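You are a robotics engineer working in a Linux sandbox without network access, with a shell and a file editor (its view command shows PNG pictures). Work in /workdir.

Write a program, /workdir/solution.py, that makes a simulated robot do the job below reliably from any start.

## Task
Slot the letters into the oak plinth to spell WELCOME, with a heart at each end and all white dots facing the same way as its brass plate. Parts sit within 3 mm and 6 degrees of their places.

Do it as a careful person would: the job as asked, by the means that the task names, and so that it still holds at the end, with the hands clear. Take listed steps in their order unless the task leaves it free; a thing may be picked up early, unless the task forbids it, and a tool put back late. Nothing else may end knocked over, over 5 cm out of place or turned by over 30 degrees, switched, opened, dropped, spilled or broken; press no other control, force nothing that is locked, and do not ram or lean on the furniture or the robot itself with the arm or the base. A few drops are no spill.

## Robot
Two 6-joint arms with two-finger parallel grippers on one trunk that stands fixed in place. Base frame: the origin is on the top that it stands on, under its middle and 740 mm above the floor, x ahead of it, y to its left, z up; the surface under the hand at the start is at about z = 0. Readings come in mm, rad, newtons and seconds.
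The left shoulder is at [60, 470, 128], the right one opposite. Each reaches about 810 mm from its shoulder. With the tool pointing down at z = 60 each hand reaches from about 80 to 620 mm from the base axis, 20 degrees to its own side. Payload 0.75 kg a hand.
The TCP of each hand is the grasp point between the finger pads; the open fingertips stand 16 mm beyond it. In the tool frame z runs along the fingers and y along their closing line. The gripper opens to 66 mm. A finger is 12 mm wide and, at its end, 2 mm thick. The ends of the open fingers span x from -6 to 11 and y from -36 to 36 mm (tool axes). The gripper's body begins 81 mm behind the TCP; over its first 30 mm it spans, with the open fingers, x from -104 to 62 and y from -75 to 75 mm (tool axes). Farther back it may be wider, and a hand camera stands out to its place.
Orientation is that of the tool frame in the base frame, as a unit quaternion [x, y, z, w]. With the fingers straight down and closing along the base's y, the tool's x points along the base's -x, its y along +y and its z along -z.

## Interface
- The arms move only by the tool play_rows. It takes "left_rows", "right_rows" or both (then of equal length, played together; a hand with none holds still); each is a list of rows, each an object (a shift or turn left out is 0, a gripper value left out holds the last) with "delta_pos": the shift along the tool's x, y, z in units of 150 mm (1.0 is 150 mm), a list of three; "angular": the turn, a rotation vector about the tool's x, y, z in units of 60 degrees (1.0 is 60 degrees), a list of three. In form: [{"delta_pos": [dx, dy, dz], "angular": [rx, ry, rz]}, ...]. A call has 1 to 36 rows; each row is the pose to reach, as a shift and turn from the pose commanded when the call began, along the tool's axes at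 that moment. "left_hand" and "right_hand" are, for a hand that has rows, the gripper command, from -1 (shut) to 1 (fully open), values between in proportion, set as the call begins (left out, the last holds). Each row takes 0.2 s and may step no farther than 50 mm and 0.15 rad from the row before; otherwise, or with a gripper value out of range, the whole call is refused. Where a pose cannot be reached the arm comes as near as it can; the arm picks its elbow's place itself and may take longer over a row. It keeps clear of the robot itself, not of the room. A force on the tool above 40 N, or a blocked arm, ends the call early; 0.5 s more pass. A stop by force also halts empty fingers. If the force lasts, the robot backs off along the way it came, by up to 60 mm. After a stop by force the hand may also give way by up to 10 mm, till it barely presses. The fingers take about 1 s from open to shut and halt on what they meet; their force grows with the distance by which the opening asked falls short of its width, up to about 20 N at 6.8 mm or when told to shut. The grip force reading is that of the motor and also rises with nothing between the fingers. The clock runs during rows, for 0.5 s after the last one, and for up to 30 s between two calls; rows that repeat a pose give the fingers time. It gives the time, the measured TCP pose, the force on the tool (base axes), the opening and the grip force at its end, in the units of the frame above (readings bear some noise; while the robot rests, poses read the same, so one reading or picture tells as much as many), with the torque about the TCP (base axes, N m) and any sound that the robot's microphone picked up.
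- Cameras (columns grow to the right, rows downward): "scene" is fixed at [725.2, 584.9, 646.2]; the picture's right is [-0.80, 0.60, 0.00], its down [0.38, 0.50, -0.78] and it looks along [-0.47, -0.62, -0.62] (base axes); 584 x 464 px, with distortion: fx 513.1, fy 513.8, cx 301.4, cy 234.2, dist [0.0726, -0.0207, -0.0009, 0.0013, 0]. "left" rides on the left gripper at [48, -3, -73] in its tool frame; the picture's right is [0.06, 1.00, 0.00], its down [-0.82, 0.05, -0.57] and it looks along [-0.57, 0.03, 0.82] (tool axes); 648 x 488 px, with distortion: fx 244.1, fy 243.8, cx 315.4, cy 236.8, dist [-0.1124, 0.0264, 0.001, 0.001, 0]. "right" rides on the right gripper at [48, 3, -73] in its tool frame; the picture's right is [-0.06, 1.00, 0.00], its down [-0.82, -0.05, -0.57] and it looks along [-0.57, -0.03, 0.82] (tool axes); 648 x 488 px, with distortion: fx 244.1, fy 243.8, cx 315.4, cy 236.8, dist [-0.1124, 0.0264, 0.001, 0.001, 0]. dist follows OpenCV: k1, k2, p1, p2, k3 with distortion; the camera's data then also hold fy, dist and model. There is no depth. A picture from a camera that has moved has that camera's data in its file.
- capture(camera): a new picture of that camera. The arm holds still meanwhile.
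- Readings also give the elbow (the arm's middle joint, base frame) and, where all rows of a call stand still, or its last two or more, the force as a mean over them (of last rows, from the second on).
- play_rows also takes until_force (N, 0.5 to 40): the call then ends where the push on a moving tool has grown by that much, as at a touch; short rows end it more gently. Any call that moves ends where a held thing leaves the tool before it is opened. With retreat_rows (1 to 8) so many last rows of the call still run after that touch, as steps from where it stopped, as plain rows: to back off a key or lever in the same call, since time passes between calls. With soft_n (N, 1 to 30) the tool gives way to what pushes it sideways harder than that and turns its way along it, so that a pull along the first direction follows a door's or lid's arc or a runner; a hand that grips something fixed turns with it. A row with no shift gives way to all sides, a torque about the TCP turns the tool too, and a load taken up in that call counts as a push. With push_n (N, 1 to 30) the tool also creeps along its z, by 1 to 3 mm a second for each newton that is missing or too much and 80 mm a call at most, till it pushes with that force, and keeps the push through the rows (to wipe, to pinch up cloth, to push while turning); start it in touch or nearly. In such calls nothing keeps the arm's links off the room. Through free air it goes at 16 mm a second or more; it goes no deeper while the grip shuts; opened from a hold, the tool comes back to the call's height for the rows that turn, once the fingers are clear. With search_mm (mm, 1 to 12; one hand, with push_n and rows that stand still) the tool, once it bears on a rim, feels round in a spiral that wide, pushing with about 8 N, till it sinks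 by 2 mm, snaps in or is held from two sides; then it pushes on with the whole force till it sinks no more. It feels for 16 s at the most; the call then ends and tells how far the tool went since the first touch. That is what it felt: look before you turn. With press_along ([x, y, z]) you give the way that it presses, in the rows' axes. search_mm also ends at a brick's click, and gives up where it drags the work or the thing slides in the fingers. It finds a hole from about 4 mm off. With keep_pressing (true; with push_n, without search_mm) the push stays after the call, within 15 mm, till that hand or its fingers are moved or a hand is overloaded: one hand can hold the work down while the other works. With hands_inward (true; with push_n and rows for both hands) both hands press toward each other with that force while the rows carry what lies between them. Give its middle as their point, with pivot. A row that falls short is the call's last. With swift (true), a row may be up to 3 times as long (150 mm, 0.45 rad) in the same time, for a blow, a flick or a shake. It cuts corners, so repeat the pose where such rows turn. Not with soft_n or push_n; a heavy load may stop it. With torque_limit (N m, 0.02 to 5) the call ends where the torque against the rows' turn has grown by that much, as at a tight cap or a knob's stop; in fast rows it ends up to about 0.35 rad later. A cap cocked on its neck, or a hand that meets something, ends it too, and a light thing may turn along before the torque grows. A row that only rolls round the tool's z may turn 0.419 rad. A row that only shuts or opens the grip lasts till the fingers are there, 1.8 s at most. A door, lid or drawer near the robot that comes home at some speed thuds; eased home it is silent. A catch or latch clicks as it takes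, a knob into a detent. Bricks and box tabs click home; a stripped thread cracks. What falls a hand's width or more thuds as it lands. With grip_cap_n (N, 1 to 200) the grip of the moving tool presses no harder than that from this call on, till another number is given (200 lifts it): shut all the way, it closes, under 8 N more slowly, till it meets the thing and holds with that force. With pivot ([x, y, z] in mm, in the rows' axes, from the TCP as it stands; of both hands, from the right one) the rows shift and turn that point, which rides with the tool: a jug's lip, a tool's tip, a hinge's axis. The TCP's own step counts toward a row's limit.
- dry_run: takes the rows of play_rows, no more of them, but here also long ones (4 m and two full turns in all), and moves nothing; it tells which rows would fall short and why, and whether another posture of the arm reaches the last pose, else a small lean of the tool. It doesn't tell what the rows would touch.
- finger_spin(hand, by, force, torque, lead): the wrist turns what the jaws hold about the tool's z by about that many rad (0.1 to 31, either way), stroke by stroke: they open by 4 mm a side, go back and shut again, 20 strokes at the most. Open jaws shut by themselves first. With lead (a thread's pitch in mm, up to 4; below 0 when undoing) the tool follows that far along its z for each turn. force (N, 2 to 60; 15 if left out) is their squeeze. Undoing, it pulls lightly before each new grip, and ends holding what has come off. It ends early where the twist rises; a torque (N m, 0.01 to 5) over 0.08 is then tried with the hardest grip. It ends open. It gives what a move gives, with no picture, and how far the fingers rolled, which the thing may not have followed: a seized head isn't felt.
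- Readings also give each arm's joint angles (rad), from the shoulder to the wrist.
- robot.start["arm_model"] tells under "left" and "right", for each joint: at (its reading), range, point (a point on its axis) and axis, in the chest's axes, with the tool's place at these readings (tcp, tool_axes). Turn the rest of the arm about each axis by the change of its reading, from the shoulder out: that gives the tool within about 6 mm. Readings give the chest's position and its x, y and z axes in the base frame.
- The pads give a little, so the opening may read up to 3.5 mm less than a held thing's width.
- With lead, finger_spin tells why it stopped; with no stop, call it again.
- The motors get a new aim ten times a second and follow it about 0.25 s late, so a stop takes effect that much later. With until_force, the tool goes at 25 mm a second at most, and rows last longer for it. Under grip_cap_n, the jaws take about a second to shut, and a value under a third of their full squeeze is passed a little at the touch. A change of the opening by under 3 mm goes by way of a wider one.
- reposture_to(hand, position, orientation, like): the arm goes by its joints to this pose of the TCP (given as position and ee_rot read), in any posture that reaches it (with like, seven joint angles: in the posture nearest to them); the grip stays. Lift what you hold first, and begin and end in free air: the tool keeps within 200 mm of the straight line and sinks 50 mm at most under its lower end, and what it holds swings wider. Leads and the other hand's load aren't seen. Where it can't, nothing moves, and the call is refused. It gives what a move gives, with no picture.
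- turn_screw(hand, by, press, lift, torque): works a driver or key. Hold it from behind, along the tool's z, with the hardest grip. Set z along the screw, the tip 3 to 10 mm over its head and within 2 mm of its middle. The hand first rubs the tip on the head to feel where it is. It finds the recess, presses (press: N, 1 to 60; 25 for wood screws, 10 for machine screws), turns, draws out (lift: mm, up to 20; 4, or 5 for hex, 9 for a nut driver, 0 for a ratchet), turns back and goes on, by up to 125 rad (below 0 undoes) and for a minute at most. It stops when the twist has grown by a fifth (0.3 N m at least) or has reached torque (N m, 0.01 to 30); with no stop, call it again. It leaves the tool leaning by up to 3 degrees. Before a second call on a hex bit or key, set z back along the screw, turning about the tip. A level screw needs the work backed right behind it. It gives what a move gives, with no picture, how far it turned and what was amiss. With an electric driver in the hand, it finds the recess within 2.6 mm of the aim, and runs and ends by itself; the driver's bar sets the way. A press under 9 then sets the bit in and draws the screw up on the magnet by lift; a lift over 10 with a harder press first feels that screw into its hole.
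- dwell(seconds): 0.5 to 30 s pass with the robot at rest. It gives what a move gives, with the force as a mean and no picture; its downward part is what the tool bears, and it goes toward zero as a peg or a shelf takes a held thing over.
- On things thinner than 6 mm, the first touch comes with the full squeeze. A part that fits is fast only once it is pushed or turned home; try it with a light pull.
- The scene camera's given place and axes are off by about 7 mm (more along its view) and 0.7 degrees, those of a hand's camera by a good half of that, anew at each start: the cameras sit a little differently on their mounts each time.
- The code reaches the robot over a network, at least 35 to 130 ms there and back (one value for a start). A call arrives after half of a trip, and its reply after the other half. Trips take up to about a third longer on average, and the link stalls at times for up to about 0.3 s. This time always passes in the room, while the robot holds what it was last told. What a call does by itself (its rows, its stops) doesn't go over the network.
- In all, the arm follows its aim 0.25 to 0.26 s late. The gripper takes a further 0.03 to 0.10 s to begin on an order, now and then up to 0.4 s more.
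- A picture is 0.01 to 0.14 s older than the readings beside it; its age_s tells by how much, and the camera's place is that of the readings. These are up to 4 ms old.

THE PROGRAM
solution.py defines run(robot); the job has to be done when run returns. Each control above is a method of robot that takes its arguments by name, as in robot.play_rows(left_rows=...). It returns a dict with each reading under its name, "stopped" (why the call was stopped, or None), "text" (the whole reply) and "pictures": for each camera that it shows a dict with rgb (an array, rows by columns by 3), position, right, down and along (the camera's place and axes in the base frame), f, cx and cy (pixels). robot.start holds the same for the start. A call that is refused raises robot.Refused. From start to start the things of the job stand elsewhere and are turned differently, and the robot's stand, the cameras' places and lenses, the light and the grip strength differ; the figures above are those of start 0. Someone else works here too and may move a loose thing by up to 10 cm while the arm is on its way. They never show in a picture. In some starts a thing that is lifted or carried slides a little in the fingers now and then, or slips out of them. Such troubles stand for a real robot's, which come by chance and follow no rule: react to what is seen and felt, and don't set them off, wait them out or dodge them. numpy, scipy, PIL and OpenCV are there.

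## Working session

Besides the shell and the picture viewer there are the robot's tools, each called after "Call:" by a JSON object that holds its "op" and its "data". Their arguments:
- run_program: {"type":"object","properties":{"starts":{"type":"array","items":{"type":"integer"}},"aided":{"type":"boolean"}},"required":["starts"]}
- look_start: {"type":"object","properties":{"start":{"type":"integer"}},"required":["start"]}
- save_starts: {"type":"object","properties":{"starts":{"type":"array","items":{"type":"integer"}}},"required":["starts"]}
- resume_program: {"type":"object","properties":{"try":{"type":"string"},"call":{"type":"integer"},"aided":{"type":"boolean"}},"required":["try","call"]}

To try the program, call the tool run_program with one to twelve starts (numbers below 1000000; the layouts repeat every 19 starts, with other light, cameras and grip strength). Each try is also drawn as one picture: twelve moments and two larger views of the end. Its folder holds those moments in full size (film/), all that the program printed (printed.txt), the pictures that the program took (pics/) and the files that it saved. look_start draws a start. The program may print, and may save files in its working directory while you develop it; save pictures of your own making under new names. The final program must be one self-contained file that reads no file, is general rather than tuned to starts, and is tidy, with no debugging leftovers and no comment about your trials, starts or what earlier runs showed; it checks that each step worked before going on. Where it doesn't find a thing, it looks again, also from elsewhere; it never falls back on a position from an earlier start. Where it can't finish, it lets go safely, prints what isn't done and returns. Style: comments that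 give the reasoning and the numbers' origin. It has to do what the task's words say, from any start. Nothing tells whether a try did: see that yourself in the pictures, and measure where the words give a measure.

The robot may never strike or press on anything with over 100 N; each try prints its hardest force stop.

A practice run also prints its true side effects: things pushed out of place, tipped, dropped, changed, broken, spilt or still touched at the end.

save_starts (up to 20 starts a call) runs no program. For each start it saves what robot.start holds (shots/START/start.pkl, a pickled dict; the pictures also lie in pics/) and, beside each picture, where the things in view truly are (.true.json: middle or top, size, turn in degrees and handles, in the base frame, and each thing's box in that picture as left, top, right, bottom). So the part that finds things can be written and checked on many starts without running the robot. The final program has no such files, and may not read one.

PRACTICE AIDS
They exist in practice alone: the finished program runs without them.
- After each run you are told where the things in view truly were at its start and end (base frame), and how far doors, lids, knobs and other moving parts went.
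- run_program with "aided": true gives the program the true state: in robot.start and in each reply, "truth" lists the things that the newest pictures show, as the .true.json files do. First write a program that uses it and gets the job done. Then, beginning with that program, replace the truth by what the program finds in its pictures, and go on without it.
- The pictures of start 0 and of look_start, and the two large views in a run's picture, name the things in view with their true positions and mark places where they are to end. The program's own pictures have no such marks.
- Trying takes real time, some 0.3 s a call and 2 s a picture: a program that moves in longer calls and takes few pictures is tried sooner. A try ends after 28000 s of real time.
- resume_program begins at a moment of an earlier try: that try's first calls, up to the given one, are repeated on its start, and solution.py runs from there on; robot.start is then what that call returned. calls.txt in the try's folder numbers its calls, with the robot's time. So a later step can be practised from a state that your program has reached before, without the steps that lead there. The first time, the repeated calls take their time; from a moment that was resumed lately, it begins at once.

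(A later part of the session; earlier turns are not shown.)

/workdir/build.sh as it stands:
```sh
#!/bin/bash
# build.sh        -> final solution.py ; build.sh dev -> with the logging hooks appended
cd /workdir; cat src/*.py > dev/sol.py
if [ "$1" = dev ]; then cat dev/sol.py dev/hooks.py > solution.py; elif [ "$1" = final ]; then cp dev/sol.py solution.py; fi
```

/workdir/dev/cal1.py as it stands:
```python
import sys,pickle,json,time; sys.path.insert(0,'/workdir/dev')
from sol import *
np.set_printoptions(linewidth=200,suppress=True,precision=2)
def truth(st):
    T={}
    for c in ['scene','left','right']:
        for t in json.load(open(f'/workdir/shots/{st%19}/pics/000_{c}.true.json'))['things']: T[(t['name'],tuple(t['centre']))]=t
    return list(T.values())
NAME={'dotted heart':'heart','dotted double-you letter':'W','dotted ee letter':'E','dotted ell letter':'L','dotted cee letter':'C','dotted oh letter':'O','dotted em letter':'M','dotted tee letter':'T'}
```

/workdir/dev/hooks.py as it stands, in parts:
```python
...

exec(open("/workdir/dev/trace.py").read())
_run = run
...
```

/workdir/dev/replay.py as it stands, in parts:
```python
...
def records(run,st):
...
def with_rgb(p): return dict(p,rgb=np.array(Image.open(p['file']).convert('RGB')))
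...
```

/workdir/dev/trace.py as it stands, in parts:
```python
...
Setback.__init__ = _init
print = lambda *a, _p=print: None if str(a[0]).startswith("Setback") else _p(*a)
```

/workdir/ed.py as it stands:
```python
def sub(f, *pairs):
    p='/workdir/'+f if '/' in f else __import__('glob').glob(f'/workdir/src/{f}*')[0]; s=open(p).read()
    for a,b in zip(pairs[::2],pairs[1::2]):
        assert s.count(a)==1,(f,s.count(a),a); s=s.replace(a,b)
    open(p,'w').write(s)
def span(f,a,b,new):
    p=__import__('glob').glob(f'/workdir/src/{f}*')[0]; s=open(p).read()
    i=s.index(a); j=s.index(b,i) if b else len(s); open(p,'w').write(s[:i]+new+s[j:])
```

Call:
{"op": "run_program", "data": {"starts": [5,6,11,10,14,2], "aided": true}}

```text
start 5: the program crashed; ended at 89 s after 46 calls; force stops 0; side effects: none; picture: runs/015_start5/film.png
truly, at the start (base frame, mm): oak plinth middle [558.0, -174.0, 15.0], turned 109.0 degrees; dotted heart middle [272.0, -347.0, 31.0], turned -13.0 degrees; dotted double-you letter middle [493.0, 254.0, 25.0], turned 177.0 degrees; dotted ee letter middle [312.0, -497.0, 22.0], turned -131.0 degrees; dotted ell letter middle [305.0, 129.0, 9.0], turned -106.0 degrees; dotted cee letter middle [316.0, -270.0, 40.0], turned -145.0 degrees; dotted oh letter middle [333.0, -43.0, 40.0], turned 113.0 degrees; dotted em letter middle [236.0, -507.0, 40.0], turned -173.0 degrees; dotted ee letter middle [248.0, 199.0, 40.0], turned 131.0 degrees; dotted heart middle [395.0, 9.0, 37.0], turned 91.0 degrees; letter holder middle [394.0, 89.0, 10.0], turned 91.0 degrees; dotted tee letter middle [393.0, -277.0, 46.0], turned 90.0 degrees; letter holder middle [393.0, -357.0, 10.0], turned 90.0 degrees
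truly, at the end (base frame, mm): oak plinth middle [558.0, -174.0, 15.0], turned 109.0 degrees; dotted heart middle [272.0, -347.0, 31.0], turned -13.0 degrees; dotted double-you letter middle [493.0, 254.0, 25.0], turned 177.0 degrees; dotted ee letter middle [312.0, -497.0, 22.0], turned -131.0 degrees; dotted ell letter middle [305.0, 129.0, 9.0], turned -106.0 degrees; dotted cee letter middle [316.0, -270.0, 40.0], turned -145.0 degrees; dotted oh letter middle [333.0, -43.0, 40.0], turned 113.0 degrees; dotted em letter middle [236.0, -507.0, 40.0], turned -173.0 degrees; dotted ee letter middle [248.0, 199.0, 40.0], turned 131.0 degrees; dotted heart middle [395.0, 9.0, 37.0], turned 91.0 degrees; letter holder middle [394.0, 89.0, 10.0], turned 91.0 degrees; letter holder middle [393.0, -357.0, 10.0], turned 90.0 degrees; dotted tee letter middle [393.0, -277.0, 46.0], turned 90.0 degrees
Traceback (most recent call last):
  File "solution.py", line 2399, in run
    _run(rec)
    ~~~~^^^^^
  File "solution.py", line 2354, in run
    job.work()
    ~~~~~~~~^^
  File "solution.py", line 2318, in work
    elif not self.advance():
             ~~~~~~~~~~~~^^
  File "solution.py", line 2294, in advance
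    self.survey()
    ~~~~~~~~~~~^^
  File "<string>", line 5, in <lambda>
  File "<string>", line 19, in _
  File "solution.py", line 2366, in _say
    print(f"[{len(_REC.log)}]", *a, file=_LOG, flush=True)
    ~~~~~^^^^^^^^^^^^^^^^^^^^^^^^^^^^^^^^^^^^^^^^^^^^^^^^^
TypeError: <lambda>() got an unexpected keyword argument 'file'

During handling of the above exception, another exception occurred:

Traceback (most recent call last):
  File "solution.py", line 2401, in run
    _say("CRASH", _tb.format_exc())
    ~~~~^^^^^^^^^^^^^^^^^^^^^^^^^^^
  File "solution.py", line 2366, in _say
    print(f"[{len(_REC.log)}]", *a, file=_LOG, flush=True)
    ~~~~~^^^^^^^^^^^^^^^^^^^^^^^^^^^^^^^^^^^^^^^^^^^^^^^^^
TypeError: <lambda>() got an unexpected keyword argument 'file'

start 6: the program crashed; ended at 113 s after 49 calls; force stops 0; side effects: none; picture: runs/015_start6/film.png
truly, at the start (base frame, mm): oak plinth middle [511.0, -150.0, 15.0], turned 92.0 degrees; dotted heart middle [278.0, -281.0, 31.0], turned 66.0 degrees; dotted double-you letter middle [518.0, 220.0, 40.0], turned -6.0 degrees; dotted ee letter middle [229.0, -322.0, 40.0], turned -81.0 degrees; dotted ell letter middle [151.0, 27.0, 40.0], turned -94.0 degrees; dotted cee letter middle [301.0, -202.0, 40.0], turned -142.0 degrees; dotted oh letter middle [334.0, -28.0, 40.0], turned 91.0 degrees; dotted em letter middle [234.0, -528.0, 40.0], turned -73.0 degrees; dotted ee letter middle [285.0, 243.0, 9.0], turned 58.0 degrees; dotted heart middle [265.0, -75.0, 31.0], turned 144.0 degrees; dotted tee letter middle [385.0, -265.0, 46.0], turned 90.0 degrees; letter holder middle [385.0, 85.0, 10.0], turned 90.0 degrees; letter holder middle [385.0, -345.0, 10.0], turned 90.0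 degrees
truly, at the end (base frame, mm): oak plinth middle [511.0, -150.0, 15.0], turned 92.0 degrees; dotted heart middle [278.0, -281.0, 31.0], turned 66.0 degrees; dotted double-you letter middle [518.0, 220.0, 40.0], turned -6.0 degrees; dotted ee letter middle [229.0, -322.0, 40.0], turned -81.0 degrees; dotted ell letter middle [151.0, 27.0, 40.0], turned -94.0 degrees; dotted cee letter middle [301.0, -202.0, 40.0], turned -142.0 degrees; dotted oh letter middle [334.0, -28.0, 40.0], turned 91.0 degrees; dotted em letter middle [234.0, -528.0, 40.0], turned -73.0 degrees; dotted ee letter middle [285.0, 243.0, 9.0], turned 58.0 degrees; dotted heart middle [265.0, -75.0, 31.0], turned 144.0 degrees; dotted tee letter middle [385.0, -265.0, 46.0], turned 90.0 degrees; letter holder middle [385.0, -345.0, 10.0], turned 90.0 degrees; letter holder middle [385.0, 85.0, 10.0], turned 90.0 degrees
Traceback (most recent call last):
  File "solution.py", line 2399, in run
    _run(rec)
    ~~~~^^^^^
  File "solution.py", line 2354, in run
    job.work()
    ~~~~~~~~^^
  File "solution.py", line 2318, in work
    elif not self.advance():
             ~~~~~~~~~~~~^^
  File "solution.py", line 2294, in advance
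    self.survey()
    ~~~~~~~~~~~^^
  File "<string>", line 5, in <lambda>
  File "<string>", line 19, in _
  File "<string>", line 5, in <lambda>
  File "solution.py", line 1947, in survey
    self.find_plate(views)
    ~~~~~~~~~~~~~~~^^^^^^^
  File "solution.py", line 2025, in find_plate
    for view in self.look_at(plinth.pose[:3, 3] + 15 * UP, heading(plinth.pose) + way * DEG, 42 * DEG, 280.0):
                ~~~~~~~~~~~~^^^^^^^^^^^^^^^^^^^^^^^^^^^^^^^^^^^^^^^^^^^^^^^^^^^^^^^^^^^^^^^^^^^^^^^^^^^^^^^^^
  File "solution.py", line 2016, in look_at
    return [self.look(hand)]
            ~~~~~~~~~^^^^^^
  File "solution.py", line 1903, in look
    if not self.align(view):
           ~~~~~~~~~~^^^^^^
  File "<string>", line 5, in <lambda>
  File "<string>", line 28, in _
  File "solution.py", line 2366, in _say
    print(f"[{len(_REC.log)}]", *a, file=_LOG, flush=True)
    ~~~~~^^^^^^^^^^^^^^^^^^^^^^^^^^^^^^^^^^^^^^^^^^^^^^^^^
TypeError: <lambda>() got an unexpected keyword argument 'file'

During handling of the above exception, another exception occurred:

Traceback (most recent call last):
  File "solution.py", line 2401, in run
    _say("CRASH", _tb.format_exc())
    ~~~~^^^^^^^^^^^^^^^^^^^^^^^^^^^
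  File "solution.py", line 2366, in _say
    print(f"[{len(_REC.log)}]", *a, file=_LOG, flush=True)
    ~~~~~^^^^^^^^^^^^^^^^^^^^^^^^^^^^^^^^^^^^^^^^^^^^^^^^^
TypeError: <lambda>() got an unexpected keyword argument 'file'

start 11: the program crashed; ended at 115 s after 49 calls; force stops 0; side effects: none; picture: runs/015_start11/film.png
truly, at the start (base frame, mm): oak plinth middle [491.0, -92.0, 15.0], turned 80.0 degrees; dotted heart middle [240.0, -306.0, 24.0], turned -163.0 degrees; dotted double-you letter middle [214.0, 112.0, 40.0], turned -68.0 degrees; dotted ee letter middle [547.0, -401.0, 40.0], turned 4.0 degrees; dotted ell letter middle [351.0, 155.0, 46.0], turned 90.0 degrees; dotted cee letter middle [246.0, -257.0, 9.0], turned 99.0 degrees; dotted oh letter middle [263.0, -101.0, 40.0], turned 67.0 degrees; dotted em letter middle [215.0, -453.0, 40.0], turned -74.0 degrees; dotted ee letter middle [163.0, 136.0, 40.0], turned 69.0 degrees; dotted heart middle [270.0, 16.0, 31.0], turned 157.0 degrees; letter holder middle [351.0, 155.0, 10.0], turned 90.0 degrees; dotted tee letter middle [335.0, -215.0, 46.0], turned 90.0 degrees; letter holder middle [335.0, -295.0, 10.0], turned 90.0 degrees
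truly, at the end (base frame, mm): oak plinth middle [491.0, -92.0, 15.0], turned 80.0 degrees; dotted heart middle [240.0, -306.0, 24.0], turned -163.0 degrees; dotted double-you letter middle [214.0, 112.0, 40.0], turned -68.0 degrees; dotted ee letter middle [547.0, -401.0, 40.0], turned 4.0 degrees; dotted ell letter middle [351.0, 155.0, 46.0], turned 90.0 degrees; dotted cee letter middle [246.0, -257.0, 9.0], turned 99.0 degrees; dotted oh letter middle [263.0, -101.0, 40.0], turned 67.0 degrees; dotted em letter middle [215.0, -453.0, 40.0], turned -74.0 degrees; dotted ee letter middle [163.0, 136.0, 40.0], turned 69.0 degrees; dotted heart middle [270.0, 16.0, 31.0], turned 157.0 degrees; dotted tee letter middle [335.0, -215.0, 46.0], turned 90.0 degrees; letter holder middle [335.0, -295.0, 10.0], turned 90.0 degrees; letter holder middle [351.0, 155.0, 10.0], turned 90.0 degrees
Traceback (most recent call last):
  File "solution.py", line 2399, in run
    _run(rec)
    ~~~~^^^^^
  File "solution.py", line 2354, in run
    job.work()
    ~~~~~~~~^^
  File "solution.py", line 2318, in work
    elif not self.advance():
             ~~~~~~~~~~~~^^
  File "solution.py", line 2294, in advance
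    self.survey()
    ~~~~~~~~~~~^^
  File "<string>", line 5, in <lambda>
  File "<string>", line 19, in _
  File "<string>", line 5, in <lambda>
  File "solution.py", line 1947, in survey
    self.find_plate(views)
    ~~~~~~~~~~~~~~~^^^^^^^
  File "solution.py", line 2025, in find_plate
    for view in self.look_at(plinth.pose[:3, 3] + 15 * UP, heading(plinth.pose) + way * DEG, 42 * DEG, 280.0):
                ~~~~~~~~~~~~^^^^^^^^^^^^^^^^^^^^^^^^^^^^^^^^^^^^^^^^^^^^^^^^^^^^^^^^^^^^^^^^^^^^^^^^^^^^^^^^^
  File "solution.py", line 2016, in look_at
    return [self.look(hand)]
            ~~~~~~~~~^^^^^^
  File "solution.py", line 1903, in look
    if not self.align(view):
           ~~~~~~~~~~^^^^^^
  File "<string>", line 5, in <lambda>
  File "<string>", line 28, in _
  File "solution.py", line 2366, in _say
    print(f"[{len(_REC.log)}]", *a, file=_LOG, flush=True)
    ~~~~~^^^^^^^^^^^^^^^^^^^^^^^^^^^^^^^^^^^^^^^^^^^^^^^^^
TypeError: <lambda>() got an unexpected keyword argument 'file'

During handling of the above exception, another exception occurred:

Traceback (most recent call last):
  File "solution.py", line 2401, in run
    _say("CRASH", _tb.format_exc())
    ~~~~^^^^^^^^^^^^^^^^^^^^^^^^^^^
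  File "solution.py", line 2366, in _say
    print(f"[{len(_REC.log)}]", *a, file=_LOG, flush=True)
    ~~~~~^^^^^^^^^^^^^^^^^^^^^^^^^^^^^^^^^^^^^^^^^^^^^^^^^
TypeError: <lambda>() got an unexpected keyword argument 'file'

start 10: the program crashed; ended at 90 s after 46 calls; force stops 0; side effects: none; picture: runs/015_start10/film.png
truly, at the start (base frame, mm): oak plinth middle [529.0, -134.0, 15.0], turned 85.0 degrees; dotted heart middle [269.0, -211.0, 31.0], turned -92.0 degrees; dotted double-you letter middle [544.0, 233.0, 40.0], turned 5.0 degrees; dotted ee letter middle [225.0, -327.0, 40.0], turned 145.0 degrees; dotted ell letter middle [450.0, 145.0, 9.0], turned -35.0 degrees; dotted cee letter middle [329.0, -224.0, 40.0], turned 79.0 degrees; dotted oh letter middle [274.0, -65.0, 40.0], turned -15.0 degrees; dotted em letter middle [268.0, -439.0, 40.0], turned 105.0 degrees; dotted ee letter middle [259.0, 271.0, 40.0], turned 148.0 degrees; dotted heart middle [333.0, -33.0, 24.0], turned -99.0 degrees; letter holder middle [379.0, 65.0, 10.0], turned 88.0 degrees; dotted tee letter middle [385.0, -265.0, 46.0], turned 90.0 degrees; letter holder middle [385.0, -345.0, 10.0], turned 90.0 degrees
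truly, at the end (base frame, mm): oak plinth middle [529.0, -134.0, 15.0], turned 85.0 degrees; dotted heart middle [269.0, -211.0, 31.0], turned -92.0 degrees; dotted double-you letter middle [544.0, 233.0, 40.0], turned 5.0 degrees; dotted ee letter middle [225.0, -327.0, 40.0], turned 145.0 degrees; dotted ell letter middle [450.0, 145.0, 9.0], turned -35.0 degrees; dotted cee letter middle [329.0, -224.0, 40.0], turned 79.0 degrees; dotted oh letter middle [274.0, -65.0, 40.0], turned -15.0 degrees; dotted em letter middle [268.0, -439.0, 40.0], turned 105.0 degrees; dotted ee letter middle [259.0, 271.0, 40.0], turned 148.0 degrees; dotted heart middle [333.0, -33.0, 24.0], turned -99.0 degrees; letter holder middle [385.0, -345.0, 10.0], turned 90.0 degrees; letter holder middle [379.0, 65.0, 10.0], turned 88.0 degrees; dotted tee letter middle [385.0, -265.0, 46.0], turned 90.0 degrees
Traceback (most recent call last):
  File "solution.py", line 2399, in run
    _run(rec)
    ~~~~^^^^^
  File "solution.py", line 2354, in run
    job.work()
    ~~~~~~~~^^
  File "solution.py", line 2318, in work
    elif not self.advance():
             ~~~~~~~~~~~~^^
  File "solution.py", line 2294, in advance
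    self.survey()
    ~~~~~~~~~~~^^
  File "<string>", line 5, in <lambda>
  File "<string>", line 19, in _
  File "solution.py", line 2366, in _say
    print(f"[{len(_REC.log)}]", *a, file=_LOG, flush=True)
    ~~~~~^^^^^^^^^^^^^^^^^^^^^^^^^^^^^^^^^^^^^^^^^^^^^^^^^
TypeError: <lambda>() got an unexpected keyword argument 'file'

During handling of the above exception, another exception occurred:

Traceback (most recent call last):
  File "solution.py", line 2401, in run
    _say("CRASH", _tb.format_exc())
    ~~~~^^^^^^^^^^^^^^^^^^^^^^^^^^^
  File "solution.py", line 2366, in _say
    print(f"[{len(_REC.log)}]", *a, file=_LOG, flush=True)
    ~~~~~^^^^^^^^^^^^^^^^^^^^^^^^^^^^^^^^^^^^^^^^^^^^^^^^^
TypeError: <lambda>() got an unexpected keyword argument 'file'

start 14: the program crashed; ended at 109 s after 48 calls; force stops 0; side effects: none; picture: runs/015_start14/film.png
truly, at the start (base frame, mm): oak plinth middle [396.0, -33.0, 15.0], turned 91.0 degrees; dotted heart middle [327.0, -268.0, 9.0], turned 86.0 degrees; dotted double-you letter middle [54.0, 216.0, 40.0], turned 95.0 degrees; dotted ee letter middle [181.0, -233.0, 40.0], turned 102.0 degrees; dotted ell letter middle [189.0, 164.0, 40.0], turned 165.0 degrees; dotted cee letter middle [169.0, -123.0, 40.0], turned 63.0 degrees; dotted oh letter middle [126.0, 13.0, 40.0], turned 124.0 degrees; dotted em letter middle [391.0, -411.0, 24.0], turned -4.0 degrees; dotted ee letter middle [303.0, 337.0, 40.0], turned -79.0 degrees; dotted heart middle [298.0, 123.0, 37.0], turned 99.0 degrees; dotted tee letter middle [260.0, -208.0, 46.0], turned 96.0 degrees; letter holder middle [285.0, 203.0, 10.0], turned 99.0 degrees; letter holder middle [269.0, -288.0, 10.0], turned 96.0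 degrees
truly, at the end (base frame, mm): oak plinth middle [396.0, -33.0, 15.0], turned 91.0 degrees; dotted heart middle [327.0, -268.0, 9.0], turned 86.0 degrees; dotted double-you letter middle [54.0, 216.0, 40.0], turned 95.0 degrees; dotted ee letter middle [181.0, -233.0, 40.0], turned 102.0 degrees; dotted ell letter middle [189.0, 164.0, 40.0], turned 165.0 degrees; dotted cee letter middle [169.0, -123.0, 40.0], turned 63.0 degrees; dotted oh letter middle [126.0, 13.0, 40.0], turned 124.0 degrees; dotted em letter middle [391.0, -411.0, 24.0], turned -4.0 degrees; dotted ee letter middle [303.0, 337.0, 40.0], turned -79.0 degrees; dotted heart middle [298.0, 123.0, 37.0], turned 99.0 degrees; letter holder middle [285.0, 203.0, 10.0], turned 99.0 degrees; letter holder middle [269.0, -288.0, 10.0], turned 96.0 degrees; dotted tee letter middle [260.0, -208.0, 46.0], turned 96.0 degrees
Traceback (most recent call last):
  File "solution.py", line 2399, in run
    _run(rec)
    ~~~~^^^^^
  File "solution.py", line 2354, in run
    job.work()
    ~~~~~~~~^^
  File "solution.py", line 2318, in work
    elif not self.advance():
             ~~~~~~~~~~~~^^
  File "solution.py", line 2294, in advance
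    self.survey()
    ~~~~~~~~~~~^^
  File "<string>", line 5, in <lambda>
  File "<string>", line 19, in _
  File "<string>", line 5, in <lambda>
  File "solution.py", line 1947, in survey
    self.find_plate(views)
    ~~~~~~~~~~~~~~~^^^^^^^
  File "solution.py", line 2025, in find_plate
    for view in self.look_at(plinth.pose[:3, 3] + 15 * UP, heading(plinth.pose) + way * DEG, 42 * DEG, 280.0):
                ~~~~~~~~~~~~^^^^^^^^^^^^^^^^^^^^^^^^^^^^^^^^^^^^^^^^^^^^^^^^^^^^^^^^^^^^^^^^^^^^^^^^^^^^^^^^^
  File "solution.py", line 2016, in look_at
    return [self.look(hand)]
            ~~~~~~~~~^^^^^^
  File "solution.py", line 1903, in look
    if not self.align(view):
           ~~~~~~~~~~^^^^^^
  File "<string>", line 5, in <lambda>
  File "<string>", line 28, in _
  File "solution.py", line 2366, in _say
    print(f"[{len(_REC.log)}]", *a, file=_LOG, flush=True)
    ~~~~~^^^^^^^^^^^^^^^^^^^^^^^^^^^^^^^^^^^^^^^^^^^^^^^^^
TypeError: <lambda>() got an unexpected keyword argument 'file'

During handling of the above exception, another exception occurred:

Traceback (most recent call last):
  File "solution.py", line 2401, in run
    _say("CRASH", _tb.format_exc())
    ~~~~^^^^^^^^^^^^^^^^^^^^^^^^^^^
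  File "solution.py", line 2366, in _say
    print(f"[{len(_REC.log)}]", *a, file=_LOG, flush=True)
    ~~~~~^^^^^^^^^^^^^^^^^^^^^^^^^^^^^^^^^^^^^^^^^^^^^^^^^
TypeError: <lambda>() got an unexpected keyword argument 'file'

start 2: the program crashed; ended at 91 s after 46 calls; force stops 0; side effects: none; picture: runs/015_start2/film.png
truly, at the start (base frame, mm): oak plinth middle [506.0, -69.0, 15.0], turned -96.0 degrees; dotted heart middle [244.0, -197.0, 31.0], turned 138.0 degrees; dotted double-you letter middle [218.0, 272.0, 40.0], turned -165.0 degrees; dotted ee letter middle [241.0, -350.0, 40.0], turned 173.0 degrees; dotted ell letter middle [240.0, 204.0, 40.0], turned 166.0 degrees; dotted cee letter middle [290.0, -89.0, 40.0], turned 25.0 degrees; dotted oh letter middle [395.0, -14.0, 46.0], turned 97.0 degrees; dotted em letter middle [469.0, -422.0, 40.0], turned -126.0 degrees; dotted ee letter middle [303.0, 406.0, 40.0], turned -56.0 degrees; dotted heart middle [231.0, 44.0, 31.0], turned 136.0 degrees; dotted tee letter middle [335.0, -215.0, 46.0], turned 90.0 degrees; letter holder middle [376.0, 145.0, 10.0], turned 97.0 degrees; letter holder middle [335.0, -295.0, 10.0], turned 90.0 degrees
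truly, at the end (base frame, mm): oak plinth middle [506.0, -69.0, 15.0], turned -96.0 degrees; dotted heart middle [244.0, -197.0, 31.0], turned 138.0 degrees; dotted double-you letter middle [218.0, 272.0, 40.0], turned -165.0 degrees; dotted ee letter middle [241.0, -350.0, 40.0], turned 173.0 degrees; dotted ell letter middle [240.0, 204.0, 40.0], turned 166.0 degrees; dotted cee letter middle [290.0, -89.0, 40.0], turned 25.0 degrees; dotted oh letter middle [395.0, -14.0, 46.0], turned 97.0 degrees; dotted em letter middle [469.0, -422.0, 40.0], turned -126.0 degrees; dotted ee letter middle [303.0, 406.0, 40.0], turned -56.0 degrees; dotted heart middle [231.0, 44.0, 31.0], turned 136.0 degrees; letter holder middle [376.0, 145.0, 10.0], turned 97.0 degrees; letter holder middle [335.0, -295.0, 10.0], turned 90.0 degrees; dotted tee letter middle [335.0, -215.0, 46.0], turned 90.0 degrees
Traceback (most recent call last):
  File "solution.py", line 2399, in run
    _run(rec)
    ~~~~^^^^^
  File "solution.py", line 2354, in run
    job.work()
    ~~~~~~~~^^
  File "solution.py", line 2318, in work
    elif not self.advance():
             ~~~~~~~~~~~~^^
  File "solution.py", line 2294, in advance
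    self.survey()
    ~~~~~~~~~~~^^
  File "<string>", line 5, in <lambda>
  File "<string>", line 19, in _
  File "solution.py", line 2366, in _say
    print(f"[{len(_REC.log)}]", *a, file=_LOG, flush=True)
    ~~~~~^^^^^^^^^^^^^^^^^^^^^^^^^^^^^^^^^^^^^^^^^^^^^^^^^
TypeError: <lambda>() got an unexpected keyword argument 'file'

During handling of the above exception, another exception occurred:

Traceback (most recent call last):
  File "solution.py", line 2401, in run
    _say("CRASH", _tb.format_exc())
    ~~~~^^^^^^^^^^^^^^^^^^^^^^^^^^^
  File "solution.py", line 2366, in _say
    print(f"[{len(_REC.log)}]", *a, file=_LOG, flush=True)
    ~~~~~^^^^^^^^^^^^^^^^^^^^^^^^^^^^^^^^^^^^^^^^^^^^^^^^^
TypeError: <lambda>() got an unexpected keyword argument 'file'
```

```bash
cd /workdir; python - <<'E'
from ed import *
sub('dev/trace.py','print = lambda *a, _p=print: None if str(a[0]).startswith("Setback") else _p(*a)','print = lambda *a, _p=print, **k: None if str(a[0]).startswith("Setback") else _p(*a, **k)')
E
cat dev/replay.py; cat dev/notes.py | head -30
```

```text
from cal1 import *
import glob
from PIL import Image
def records(run,st):
    d=glob.glob(f'/workdir/runs/{run}_start{st}')[0]; D=pickle.load(open(d+'/rec.pkl','rb'))
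    files=[f for f in sorted(glob.glob(d+'/pics/*.png')) if not f.split('/')[-1].startswith('000_')]
    k=0
    for name,kw,r in D['log']:
        if isinstance(r,dict):
            for c,p in r['pictures'].items():
                assert files[k].endswith(c+'.png'),(files[k],c); p['file']=files[k]; k+=1
    return D
def with_rgb(p): return dict(p,rgb=np.array(Image.open(p['file']).convert('RGB')))
def views(D):
    last=D['start']; V=[]
    for name,kw,r in D['log']:
        if name=='capture':
            c=kw['camera']; V.append(View(c,with_rgb(r['pictures'][c]),*(() if c=='scene' else (np.array(last[c+'_joint angles'])[REAL_JOINTS],last[c+'_opening']))))
        elif isinstance(r,dict) and 'left_position' in r: last=r
    return V
from replay import *
def load(run,st):
    D=records(run,st); last=D['start']; caps={}
    for i,(name,kw,r) in enumerate(D['log']):
        if name=='capture': caps[i+1]=(kw['camera'],r,last)
        elif isinstance(r,dict) and 'left_position' in r: last=r
    D['caps']=caps; return D
def view_of(D,n):
    c,r,last=D['caps'][n['call']]
    v=View(c,with_rgb(r['pictures'][c]),*(() if c=='scene' else (np.array(last[c+'_joint angles'])[REAL_JOINTS],)))
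    v.pose=n['pose']
    if c!='scene': v.mask_fingers(n['eye'],last[c+'_opening'])
    bars=make_bars()[:len(n['bars'])]
    for b,p in zip(bars,n['bars']): b.pose=p
    return v,bars,r.get('truth')
def overlay(v,bars,items,eye=None,size=400,half=None):
    """items: (shape,at,colour)"""
    px=v.project(apply(items[0][1],items[0][0].hull_points)); c=((px.max(0)+px.min(0))/2); h=half or (px.max(0)-px.min(0)).max()*.62+4
    s=size/2/h; M=np.array([[s,0,size/2-s*c[0]],[0,s,size/2-s*c[1]]]); im=cv2.warpAffine(v.rgb[...,::-1].copy(),M,(size,size),flags=cv2.INTER_CUBIC)
    for S,at,col in items:
        idx,found,nor,off,rim,n=match_part(S,at,v,bars,3)
        for p,f,r in zip(v.project(apply(at,S.edge_at[idx])),found,rim):
            a=tuple((p*s+M[:,2]).round().astype(int)); b=tuple((f*s+M[:,2]).round().astype(int))
            cv2.line(im,a,b,(0,255,255),1); cv2.circle(im,a,2 if r else 1,col,-1)
    return im
def sheet(ims,cols,path):
    ims=ims+[ims[0]*0]*(-len(ims)%cols); cv2.imwrite(path,np.vstack([np.hstack(ims[i:i+cols]) for i in range(0,len(ims),cols)]))
if __name__=='__main__':
    D=load(sys.argv[1],int(sys.argv[2])); ims=[]
    for n in D['notes']:
```

```bash
cd /workdir; sed -i "s|sorted(glob.glob(d+'/pics/\*.png'))|sorted(glob.glob(d+'/pics/*.png'),key=lambda f:int(f.split('/')[-1].split('_')[0]))|" dev/replay.py
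cat > dev/smoke.py <<'E'
# smoke.py RUN START [N]: runs solution.py against the recorded replies (as long as the kinds of calls agree)
import sys,os,runpy
sys.path.insert(0,'/workdir/dev')
from replay import records,with_rgb
D=records(sys.argv[1],int(sys.argv[2])); N=int(sys.argv[3]) if sys.argv[3:] else 10**9
os.makedirs('/tmp/smoke',exist_ok=True); os.chdir('/tmp/smoke')
class End(BaseException): pass
class R:
    class Refused(Exception): pass
    start=D['start']; k=0; last=D['start']
    def __getattr__(s,name):
        def call(**kw):
            log=D['log']
            if name=='capture':
                while s.k<len(log) and log[s.k][0]!='capture': s.k+=1
            elif s.k<len(log) and log[s.k][0]=='capture': return s.last
            if s.k>=min(N,len(log)): raise End()
            n,a,r=log[s.k]; s.k+=1
            if name=='capture':
                if a!=kw: print('diverged at',s.k); raise End()
                return dict(r,pictures={c:with_rgb(p) for c,p in r['pictures'].items()})
            if isinstance(r,str): raise s.Refused(r)
            s.last=r; return r
        return call
try: runpy.run_path('/workdir/solution.py')['run'](R())
except End: print('end of replay')
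E
./build.sh dev; time python dev/smoke.py 014 0 130; grep -vE "look|glide|^\[55\]  " /tmp/smoke/log.txt | cut -c1-150 | tail -32
```

```text
CRASH   _run(rec)
    ~~~~^^^^^
  File "/workdir/solution.py", line 2354, in run
    job.work()
    ~~~~~~~~^^
  File "/workdir/solution.py", line 2316, in work
    self.recover()
    ~~~~~~~~~~~~^^
  File "/workdir/solution.py", line 2258, in recover
    self.get_clear()
    ~~~~~~~~~~~~~~^^
  File "/workdir/solution.py", line 2250, in get_clear
    self.rise(hand, 20.0)
    ~~~~~~~~~^^^^^^^^^^^^
  File "/workdir/solution.py", line 1852, in rise
    self.arms[hand].follow(path[1:], step)
    ~~~~~~~~~~~~~~~~~~~~~~^^^^^^^^^^^^^^^^
  File "/workdir/solution.py", line 264, in follow
    self.play(paced(self.hand, aims, step))
    ~~~~~~~~~^^^^^^^^^^^^^^^^^^^^^^^^^^^^^^
  File "/workdir/solution.py", line 241, in play
    raise Setback(reply["stopped"] or "the arm fell short")
          ~~~~~~~^^^^^^^^^^^^^^^^^^^^^^^^^^^^^^^^^^^^^^^^^^
  File "<string>", line 83, in _init
RuntimeError: dev limit

[103] SETBACK the arm fell short
[104] SETBACK the arm fell short
[105] SETBACK the arm fell short
[105] CRASH Traceback (most recent call last):
  File "/workdir/solution.py", line 2399, in run
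    _run(rec)
    ~~~~^^^^^
  File "/workdir/solution.py", line 2354, in run
    job.work()
    ~~~~~~~~^^
  File "/workdir/solution.py", line 2316, in work
    self.recover()
    ~~~~~~~~~~~~^^
  File "/workdir/solution.py", line 2258, in recover
    self.get_clear()
    ~~~~~~~~~~~~~~^^
  File "/workdir/solution.py", line 2250, in get_clear
    self.rise(hand, 20.0)
    ~~~~~~~~~^^^^^^^^^^^^
  File "/workdir/solution.py", line 1852, in rise
    self.arms[hand].follow(path[1:], step)
    ~~~~~~~~~~~~~~~~~~~~~~^^^^^^^^^^^^^^^^
  File "/workdir/solution.py", line 264, in follow
    self.play(paced(self.hand, aims, step))
    ~~~~~~~~~^^^^^^^^^^^^^^^^^^^^^^^^^^^^^^
  File "/workdir/solution.py", line 241, in play
    raise Setback(reply["stopped"] or "the arm fell short")
          ~~~~~~~^^^^^^^^^^^^^^^^^^^^^^^^^^^^^^^^^^^^^^^^^^
  File "<string>", line 83, in _init
RuntimeError: dev limit

[105] END real 20
real	0m22.339s
user	0m24.839s
sys	0m0.668s
```

```bash
cd /workdir; grep -vE "glide|^\[55\]     " /tmp/smoke/log.txt | cut -c1-150 | head -40 | tail -32
```

```text
[63]   note [-0.6 -0.5 -0.  -0.5 -0.3  0.1] share 0.96 TRUTH d [-0.1  1.3  1.2] dyaw -0.1 tilt 0 (est 0.2)
[64]   held 17.4 19.8 off plan [-1.8  0.   0.3  0.   0.1  0. ]
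[67]   look right [(148, 148), (1, 1), (99, 122)] slack [-0.2  0.3  0.2 -0.1  0.  -0.1]
[67]   note [-0.6 -0.6 -0.  -0.5 -0.2  0.1] share 0.93 TRUTH d [-0.5  1.8  1.1] dyaw -0.1 tilt 5 (est 4.6)
[67]   check* [-2.1  0.  -1.5  0.   2.3 -0.1] share 0.91/0.96 TRUTH d [-0.5  1.8  1.1] dyaw -0.1 tilt 5 (est 4.6)
[69]   look right [(112, 113), (0, 0), (80, 85)] slack [-0.1 -0.   0.1  0.   0.  -0. ]
[69]   check [-0.1  0.   0.1 -0.  -0.   0.1] share 0.96/0.93 TRUTH d [-1.2  1.2 -0.1] dyaw -0.1 tilt 1 (est 0.2)
[73]   look right [(92, 94), (0, 0), (65, 75)] slack [ 0.   0.  -0.1  0.   0.   0. ]
[73]   check [-0.1  0.1  0.3 -0.  -0.1  0.1] share 0.96/0.93 TRUTH d [-1.   2.  -0.1] dyaw -0.4 tilt 0 (est 0.2)
[76]   look right [(191, 191), (10, 10), (83, 101)] slack [ 0.1  0.1 -0.  -0.   0.1 -0. ]
[76]   locate M [-0.3  0.8  0.3 -0.1 -0.1 -0.2] share 0.96 TRUTH d [-0.7  1.  -0.2] dyaw -0.3 tilt 0 (est 0.1)
[76] PICK O->5 right A pad [-15.   0.  37.] x [1.  0.  0.3] lean 14>15 cost 1.7 SEAT
[78]   look right [(61, 61), (48, 48), (106, 106)] slack [-0.1  0.  -0.1  0.  -0.  -0. ]
[78]   locate O [-0.1 -0.4  0.1  0.2 -0.1  1.2] share 0.89 TRUTH d [-0.6  0.3 -0.5] dyaw 0.4 tilt 0 (est 0.7)
[84]   look right [(0, 0), (17, 20), (51, 51)] slack [-0.2  0.3 -0.1 -0.  -0.  -0. ]
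[84]   note [ 2.   0.3 -0.   0.5 -2.8 -0.5] share 0.81 TRUTH d [-0.2  1.   0.4] dyaw 0.9 tilt 0 (est 0.7)
[85]   held 17.4 20.2 off plan [-0.2  0.   0.4  0.   0.2  0. ]
[88]   look right [(149, 149), (48, 49), (92, 93)] slack [ 0.1  0.1  0.2  0.   0.1 -0.1]
[88]   note [ 0.4  0.3 -0.1  0.5 -1.1 -0.5] share 0.83 TRUTH d [-1.   1.5  1.9] dyaw 0.7 tilt 3 (est 3.7)
[88]   check* [-2.7  0.1 -1.2 -0.   3.9  0.7] share 0.80/0.81 TRUTH d [-1.   1.5  1.9] dyaw 0.7 tilt 3 (est 3.7)
[90]   look right [(103, 106), (1, 1), (61, 61)] slack [ 0.1 -0.  -0.1  0.   0.   0. ]
[90]   check [-0.2  0.1 -0.2  0.   0.3 -0.1] share 0.91/0.83 TRUTH d [-1.5  1.3  1.5] dyaw 1.1 tilt 4 (est 3.3)
[91] SETBACK the arm fell short
[92] SETBACK the arm fell short
[93] STOPPED stopped in row 1 (right hand): it sank and bears again, or is held from two sides; the commanded pose is now the measured one
[93] SETBACK stopped in row 1 (right hand): it sank and bears again, or is held from two sides; the commanded pose is now the measured one
[94] SETBACK the arm fell short
[95] SETBACK the arm fell short
[96] SETBACK the arm fell short
[97] SETBACK the arm fell short
[98] SETBACK the arm fell short
[99] SETBACK the arm fell short
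```

Call:
{"op": "run_program", "data": {"starts": [5,6,11,10,14,2], "aided": true}}

```text
start 5: the program ran to its end; ended at 626 s after 321 calls; force stops 0; side effects: none; picture: runs/016_start5/film.png
truly, at the start (base frame, mm): oak plinth middle [558.0, -174.0, 15.0], turned 109.0 degrees; dotted heart middle [272.0, -347.0, 31.0], turned -13.0 degrees; dotted double-you letter middle [493.0, 254.0, 25.0], turned 177.0 degrees; dotted ee letter middle [312.0, -497.0, 22.0], turned -131.0 degrees; dotted ell letter middle [305.0, 129.0, 9.0], turned -106.0 degrees; dotted cee letter middle [316.0, -270.0, 40.0], turned -145.0 degrees; dotted oh letter middle [333.0, -43.0, 40.0], turned 113.0 degrees; dotted em letter middle [236.0, -507.0, 40.0], turned -173.0 degrees; dotted ee letter middle [248.0, 199.0, 40.0], turned 131.0 degrees; dotted heart middle [395.0, 9.0, 37.0], turned 91.0 degrees; letter holder middle [394.0, 89.0, 10.0], turned 91.0 degrees; dotted tee letter middle [393.0, -277.0, 46.0], turned 90.0 degrees; letter holder middle [393.0, -357.0, 10.0], turned 90.0 degrees
truly, at the end (base frame, mm): oak plinth middle [558.0, -174.0, 15.0], turned 109.0 degrees; dotted heart middle [631.0, -390.0, 47.0], turned 109.0 degrees; dotted double-you letter middle [613.0, -336.0, 56.0], turned 109.0 degrees; dotted ee letter middle [594.0, -283.0, 56.0], turned 109.0 degrees; dotted ell letter middle [577.0, -228.0, 56.0], turned 108.0 degrees; dotted cee letter middle [558.0, -174.0, 56.0], turned 108.0 degrees; dotted oh letter middle [540.0, -120.0, 56.0], turned 108.0 degrees; dotted em letter middle [522.0, -66.0, 56.0], turned 109.0 degrees; dotted ee letter middle [504.0, -12.0, 56.0], turned 108.0 degrees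; dotted heart middle [486.0, 42.0, 47.0], turned 109.0 degrees; letter holder middle [393.0, -357.0, 10.0], turned 90.0 degrees; dotted tee letter middle [393.0, -277.0, 46.0], turned 90.0 degrees
Done: all nine parts are seated.

start 6: the program ran to its end; ended at 908 s after 455 calls; force stops 0; side effects: none; picture: runs/016_start6/film.png
truly, at the start (base frame, mm): oak plinth middle [511.0, -150.0, 15.0], turned 92.0 degrees; dotted heart middle [278.0, -281.0, 31.0], turned 66.0 degrees; dotted double-you letter middle [518.0, 220.0, 40.0], turned -6.0 degrees; dotted ee letter middle [229.0, -322.0, 40.0], turned -81.0 degrees; dotted ell letter middle [151.0, 27.0, 40.0], turned -94.0 degrees; dotted cee letter middle [301.0, -202.0, 40.0], turned -142.0 degrees; dotted oh letter middle [334.0, -28.0, 40.0], turned 91.0 degrees; dotted em letter middle [234.0, -528.0, 40.0], turned -73.0 degrees; dotted ee letter middle [285.0, 243.0, 9.0], turned 58.0 degrees; dotted heart middle [265.0, -75.0, 31.0], turned 144.0 degrees; dotted tee letter middle [385.0, -265.0, 46.0], turned 90.0 degrees; letter holder middle [385.0, 85.0, 10.0], turned 90.0 degrees; letter holder middle [385.0, -345.0, 10.0], turned 90.0 degrees
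truly, at the end (base frame, mm): oak plinth middle [511.0, -150.0, 15.0], turned 92.0 degrees; dotted heart middle [520.0, -377.0, 47.0], turned 93.0 degrees; dotted double-you letter middle [518.0, -321.0, 56.0], turned 92.0 degrees; dotted ee letter middle [516.0, -263.0, 56.0], turned 93.0 degrees; dotted ell letter middle [513.0, -206.0, 56.0], turned 93.0 degrees; dotted cee letter middle [511.0, -149.0, 56.0], turned 93.0 degrees; dotted oh letter middle [509.0, -92.0, 56.0], turned 92.0 degrees; dotted em letter middle [507.0, -35.0, 56.0], turned 92.0 degrees; dotted ee letter middle [504.0, 21.0, 56.0], turned 92.0 degrees; dotted heart middle [502.0, 78.0, 47.0], turned 92.0 degrees; letter holder middle [385.0, -345.0, 10.0], turned 90.0 degrees; dotted tee letter middle [385.0, -265.0, 46.0], turned 90.0 degrees
Done: all nine parts are seated.

start 11: the program ran to its end; ended at 348 s after 167 calls; force stops 0; side effects: none; picture: runs/016_start11/film.png
truly, at the start (base frame, mm): oak plinth middle [491.0, -92.0, 15.0], turned 80.0 degrees; dotted heart middle [240.0, -306.0, 24.0], turned -163.0 degrees; dotted double-you letter middle [214.0, 112.0, 40.0], turned -68.0 degrees; dotted ee letter middle [547.0, -401.0, 40.0], turned 4.0 degrees; dotted ell letter middle [351.0, 155.0, 46.0], turned 90.0 degrees; dotted cee letter middle [246.0, -257.0, 9.0], turned 99.0 degrees; dotted oh letter middle [263.0, -101.0, 40.0], turned 67.0 degrees; dotted em letter middle [215.0, -453.0, 40.0], turned -74.0 degrees; dotted ee letter middle [163.0, 136.0, 40.0], turned 69.0 degrees; dotted heart middle [270.0, 16.0, 31.0], turned 157.0 degrees; letter holder middle [351.0, 155.0, 10.0], turned 90.0 degrees; dotted tee letter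 middle [335.0, -215.0, 46.0], turned 90.0 degrees; letter holder middle [335.0, -295.0, 10.0], turned 90.0 degrees
truly, at the end (base frame, mm): oak plinth middle [491.0, -92.0, 15.0], turned 80.0 degrees; dotted heart middle [240.0, -306.0, 24.0], turned -163.0 degrees; dotted double-you letter middle [214.0, 112.0, 40.0], turned -68.0 degrees; dotted ee letter middle [547.0, -401.0, 40.0], turned 4.0 degrees; dotted ell letter middle [351.0, 155.0, 46.0], turned 90.0 degrees; dotted cee letter middle [246.0, -257.0, 9.0], turned 99.0 degrees; dotted oh letter middle [263.0, -101.0, 40.0], turned 67.0 degrees; dotted em letter middle [215.0, -453.0, 40.0], turned -74.0 degrees; dotted ee letter middle [163.0, 136.0, 40.0], turned 69.0 degrees; dotted heart middle [270.0, 16.0, 31.0], turned 157.0 degrees; letter holder middle [335.0, -295.0, 10.0], turned 90.0 degrees; dotted tee letter middle [335.0, -215.0, 46.0], turned 90.0 degrees; letter holder middle [351.0, 155.0, 10.0], turned 90.0 degrees
CRASH ne 5, in <lambda>
  File "<string>", line 40, in _
  File "<string>", line 5, in <lambda>
  File "solution.py", line 2098, in pick
    self.settle(hand, goal, PAD)
    ~~~~~~~~~~~^^^^^^^^^^^^^^^^^
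  File "solution.py", line 1846, in settle
    self.glide(hand, goal, 6.0)
    ~~~~~~~~~~^^^^^^^^^^^^^^^^^
  File "<string>", line 5, in <lambda>
  File "<string>", line 78, in _
  File "<string>", line 5, in <lambda>
  File "solution.py", line 1823, in glide
    self.arms[hand].follow(path, step, learn)
    ~~~~~~~~~~~~~~~~~~~~~~^^^^^^^^^^^^^^^^^^^
  File "solution.py", line 264, in follow
    self.play(paced(self.hand, aims, step))
    ~~~~~~~~~^^^^^^^^^^^^^^^^^^^^^^^^^^^^^^
  File "solution.py", line 241, in play
    raise Setback(reply["stopped"] or "the arm fell short")
          ~~~~~~~^^^^^^^^^^^^^^^^^^^^^^^^^^^^^^^^^^^^^^^^^^
  File "<string>", line 83, in _init
RuntimeError: dev limit

start 10: the program ran to its end; ended at 705 s after 358 calls; force stops 0; side effects: none; picture: runs/016_start10/film.png
truly, at the start (base frame, mm): oak plinth middle [529.0, -134.0, 15.0], turned 85.0 degrees; dotted heart middle [269.0, -211.0, 31.0], turned -92.0 degrees; dotted double-you letter middle [544.0, 233.0, 40.0], turned 5.0 degrees; dotted ee letter middle [225.0, -327.0, 40.0], turned 145.0 degrees; dotted ell letter middle [450.0, 145.0, 9.0], turned -35.0 degrees; dotted cee letter middle [329.0, -224.0, 40.0], turned 79.0 degrees; dotted oh letter middle [274.0, -65.0, 40.0], turned -15.0 degrees; dotted em letter middle [268.0, -439.0, 40.0], turned 105.0 degrees; dotted ee letter middle [259.0, 271.0, 40.0], turned 148.0 degrees; dotted heart middle [333.0, -33.0, 24.0], turned -99.0 degrees; letter holder middle [379.0, 65.0, 10.0], turned 88.0 degrees; dotted tee letter middle [385.0, -265.0, 46.0], turned 90.0 degrees; letter holder middle [385.0, -345.0, 10.0], turned 90.0 degrees
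truly, at the end (base frame, mm): oak plinth middle [529.0, -134.0, 15.0], turned 85.0 degrees; dotted heart middle [509.0, -360.0, 47.0], turned 85.0 degrees; dotted double-you letter middle [514.0, -303.0, 56.0], turned 84.0 degrees; dotted ee letter middle [519.0, -247.0, 56.0], turned 85.0 degrees; dotted ell letter middle [524.0, -190.0, 56.0], turned 85.0 degrees; dotted cee letter middle [529.0, -133.0, 56.0], turned 85.0 degrees; dotted oh letter middle [533.0, -77.0, 56.0], turned 85.0 degrees; dotted em letter middle [539.0, -20.0, 56.0], turned 85.0 degrees; dotted ee letter middle [544.0, 37.0, 56.0], turned 85.0 degrees; dotted heart middle [549.0, 93.0, 47.0], turned 85.0 degrees; letter holder middle [385.0, -345.0, 10.0], turned 90.0 degrees; dotted tee letter middle [385.0, -265.0, 46.0], turned 90.0 degrees
Done: all nine parts are seated.

start 14: the program ran to its end; ended at 666 s after 350 calls; force stops 0; side effects: none; picture: runs/016_start14/film.png
truly, at the start (base frame, mm): oak plinth middle [396.0, -33.0, 15.0], turned 91.0 degrees; dotted heart middle [327.0, -268.0, 9.0], turned 86.0 degrees; dotted double-you letter middle [54.0, 216.0, 40.0], turned 95.0 degrees; dotted ee letter middle [181.0, -233.0, 40.0], turned 102.0 degrees; dotted ell letter middle [189.0, 164.0, 40.0], turned 165.0 degrees; dotted cee letter middle [169.0, -123.0, 40.0], turned 63.0 degrees; dotted oh letter middle [126.0, 13.0, 40.0], turned 124.0 degrees; dotted em letter middle [391.0, -411.0, 24.0], turned -4.0 degrees; dotted ee letter middle [303.0, 337.0, 40.0], turned -79.0 degrees; dotted heart middle [298.0, 123.0, 37.0], turned 99.0 degrees; dotted tee letter middle [260.0, -208.0, 46.0], turned 96.0 degrees; letter holder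 middle [285.0, 203.0, 10.0], turned 99.0 degrees; letter holder middle [269.0, -288.0, 10.0], turned 96.0 degrees
truly, at the end (base frame, mm): oak plinth middle [396.0, -33.0, 15.0], turned 91.0 degrees; dotted heart middle [399.0, -261.0, 47.0], turned 91.0 degrees; dotted double-you letter middle [398.0, -205.0, 56.0], turned 91.0 degrees; dotted ee letter middle [398.0, -147.0, 56.0], turned 91.0 degrees; dotted ell letter middle [397.0, -91.0, 56.0], turned 91.0 degrees; dotted cee letter middle [396.0, -34.0, 56.0], turned 90.0 degrees; dotted oh letter middle [395.0, 24.0, 56.0], turned 91.0 degrees; dotted em letter middle [394.0, 81.0, 56.0], turned 91.0 degrees; dotted ee letter middle [394.0, 137.0, 56.0], turned 91.0 degrees; dotted heart middle [393.0, 194.0, 47.0], turned 91.0 degrees; letter holder middle [269.0, -288.0, 10.0], turned 96.0 degrees; dotted tee letter middle [260.0, -208.0, 46.0], turned 96.0 degrees; letter holder middle [284.0, 202.0, 10.0], turned 99.0 degrees
Done: all nine parts are seated.

start 2: the program ran to its end; ended at 513 s after 267 calls; force stops 0; side effects: none; picture: runs/016_start2/film.png
truly, at the start (base frame, mm): oak plinth middle [506.0, -69.0, 15.0], turned -96.0 degrees; dotted heart middle [244.0, -197.0, 31.0], turned 138.0 degrees; dotted double-you letter middle [218.0, 272.0, 40.0], turned -165.0 degrees; dotted ee letter middle [241.0, -350.0, 40.0], turned 173.0 degrees; dotted ell letter middle [240.0, 204.0, 40.0], turned 166.0 degrees; dotted cee letter middle [290.0, -89.0, 40.0], turned 25.0 degrees; dotted oh letter middle [395.0, -14.0, 46.0], turned 97.0 degrees; dotted em letter middle [469.0, -422.0, 40.0], turned -126.0 degrees; dotted ee letter middle [303.0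, 406.0, 40.0], turned -56.0 degrees; dotted heart middle [231.0, 44.0, 31.0], turned 136.0 degrees; dotted tee letter middle [335.0, -215.0, 46.0], turned 90.0 degrees; letter holder middle [376.0, 145.0, 10.0], turned 97.0 degrees; letter holder middle [335.0, -295.0, 10.0], turned 90.0 degrees
truly, at the end (base frame, mm): oak plinth middle [507.0, -70.0, 15.0], turned -96.0 degrees; dotted heart middle [482.0, -296.0, 47.0], turned -96.0 degrees; dotted double-you letter middle [526.0, 101.0, 56.0], turned -95.0 degrees; dotted ee letter middle [488.0, -240.0, 56.0], turned -96.0 degrees; dotted ell letter middle [513.0, -13.0, 56.0], turned -96.0 degrees; dotted cee letter middle [506.0, -70.0, 56.0], turned -96.0 degrees; dotted oh letter middle [500.0, -126.0, 56.0], turned -97.0 degrees; dotted em letter middle [495.0, -182.0, 56.0], turned -96.0 degrees; dotted ee letter middle [519.0, 44.0, 56.0], turned -96.0 degrees; dotted heart middle [532.0, 158.0, 47.0], turned -96.0 degrees; letter holder middle [335.0, -295.0, 10.0], turned 90.0 degrees; dotted tee letter middle [335.0, -215.0, 46.0], turned 90.0 degrees
Done: all nine parts are seated.
```

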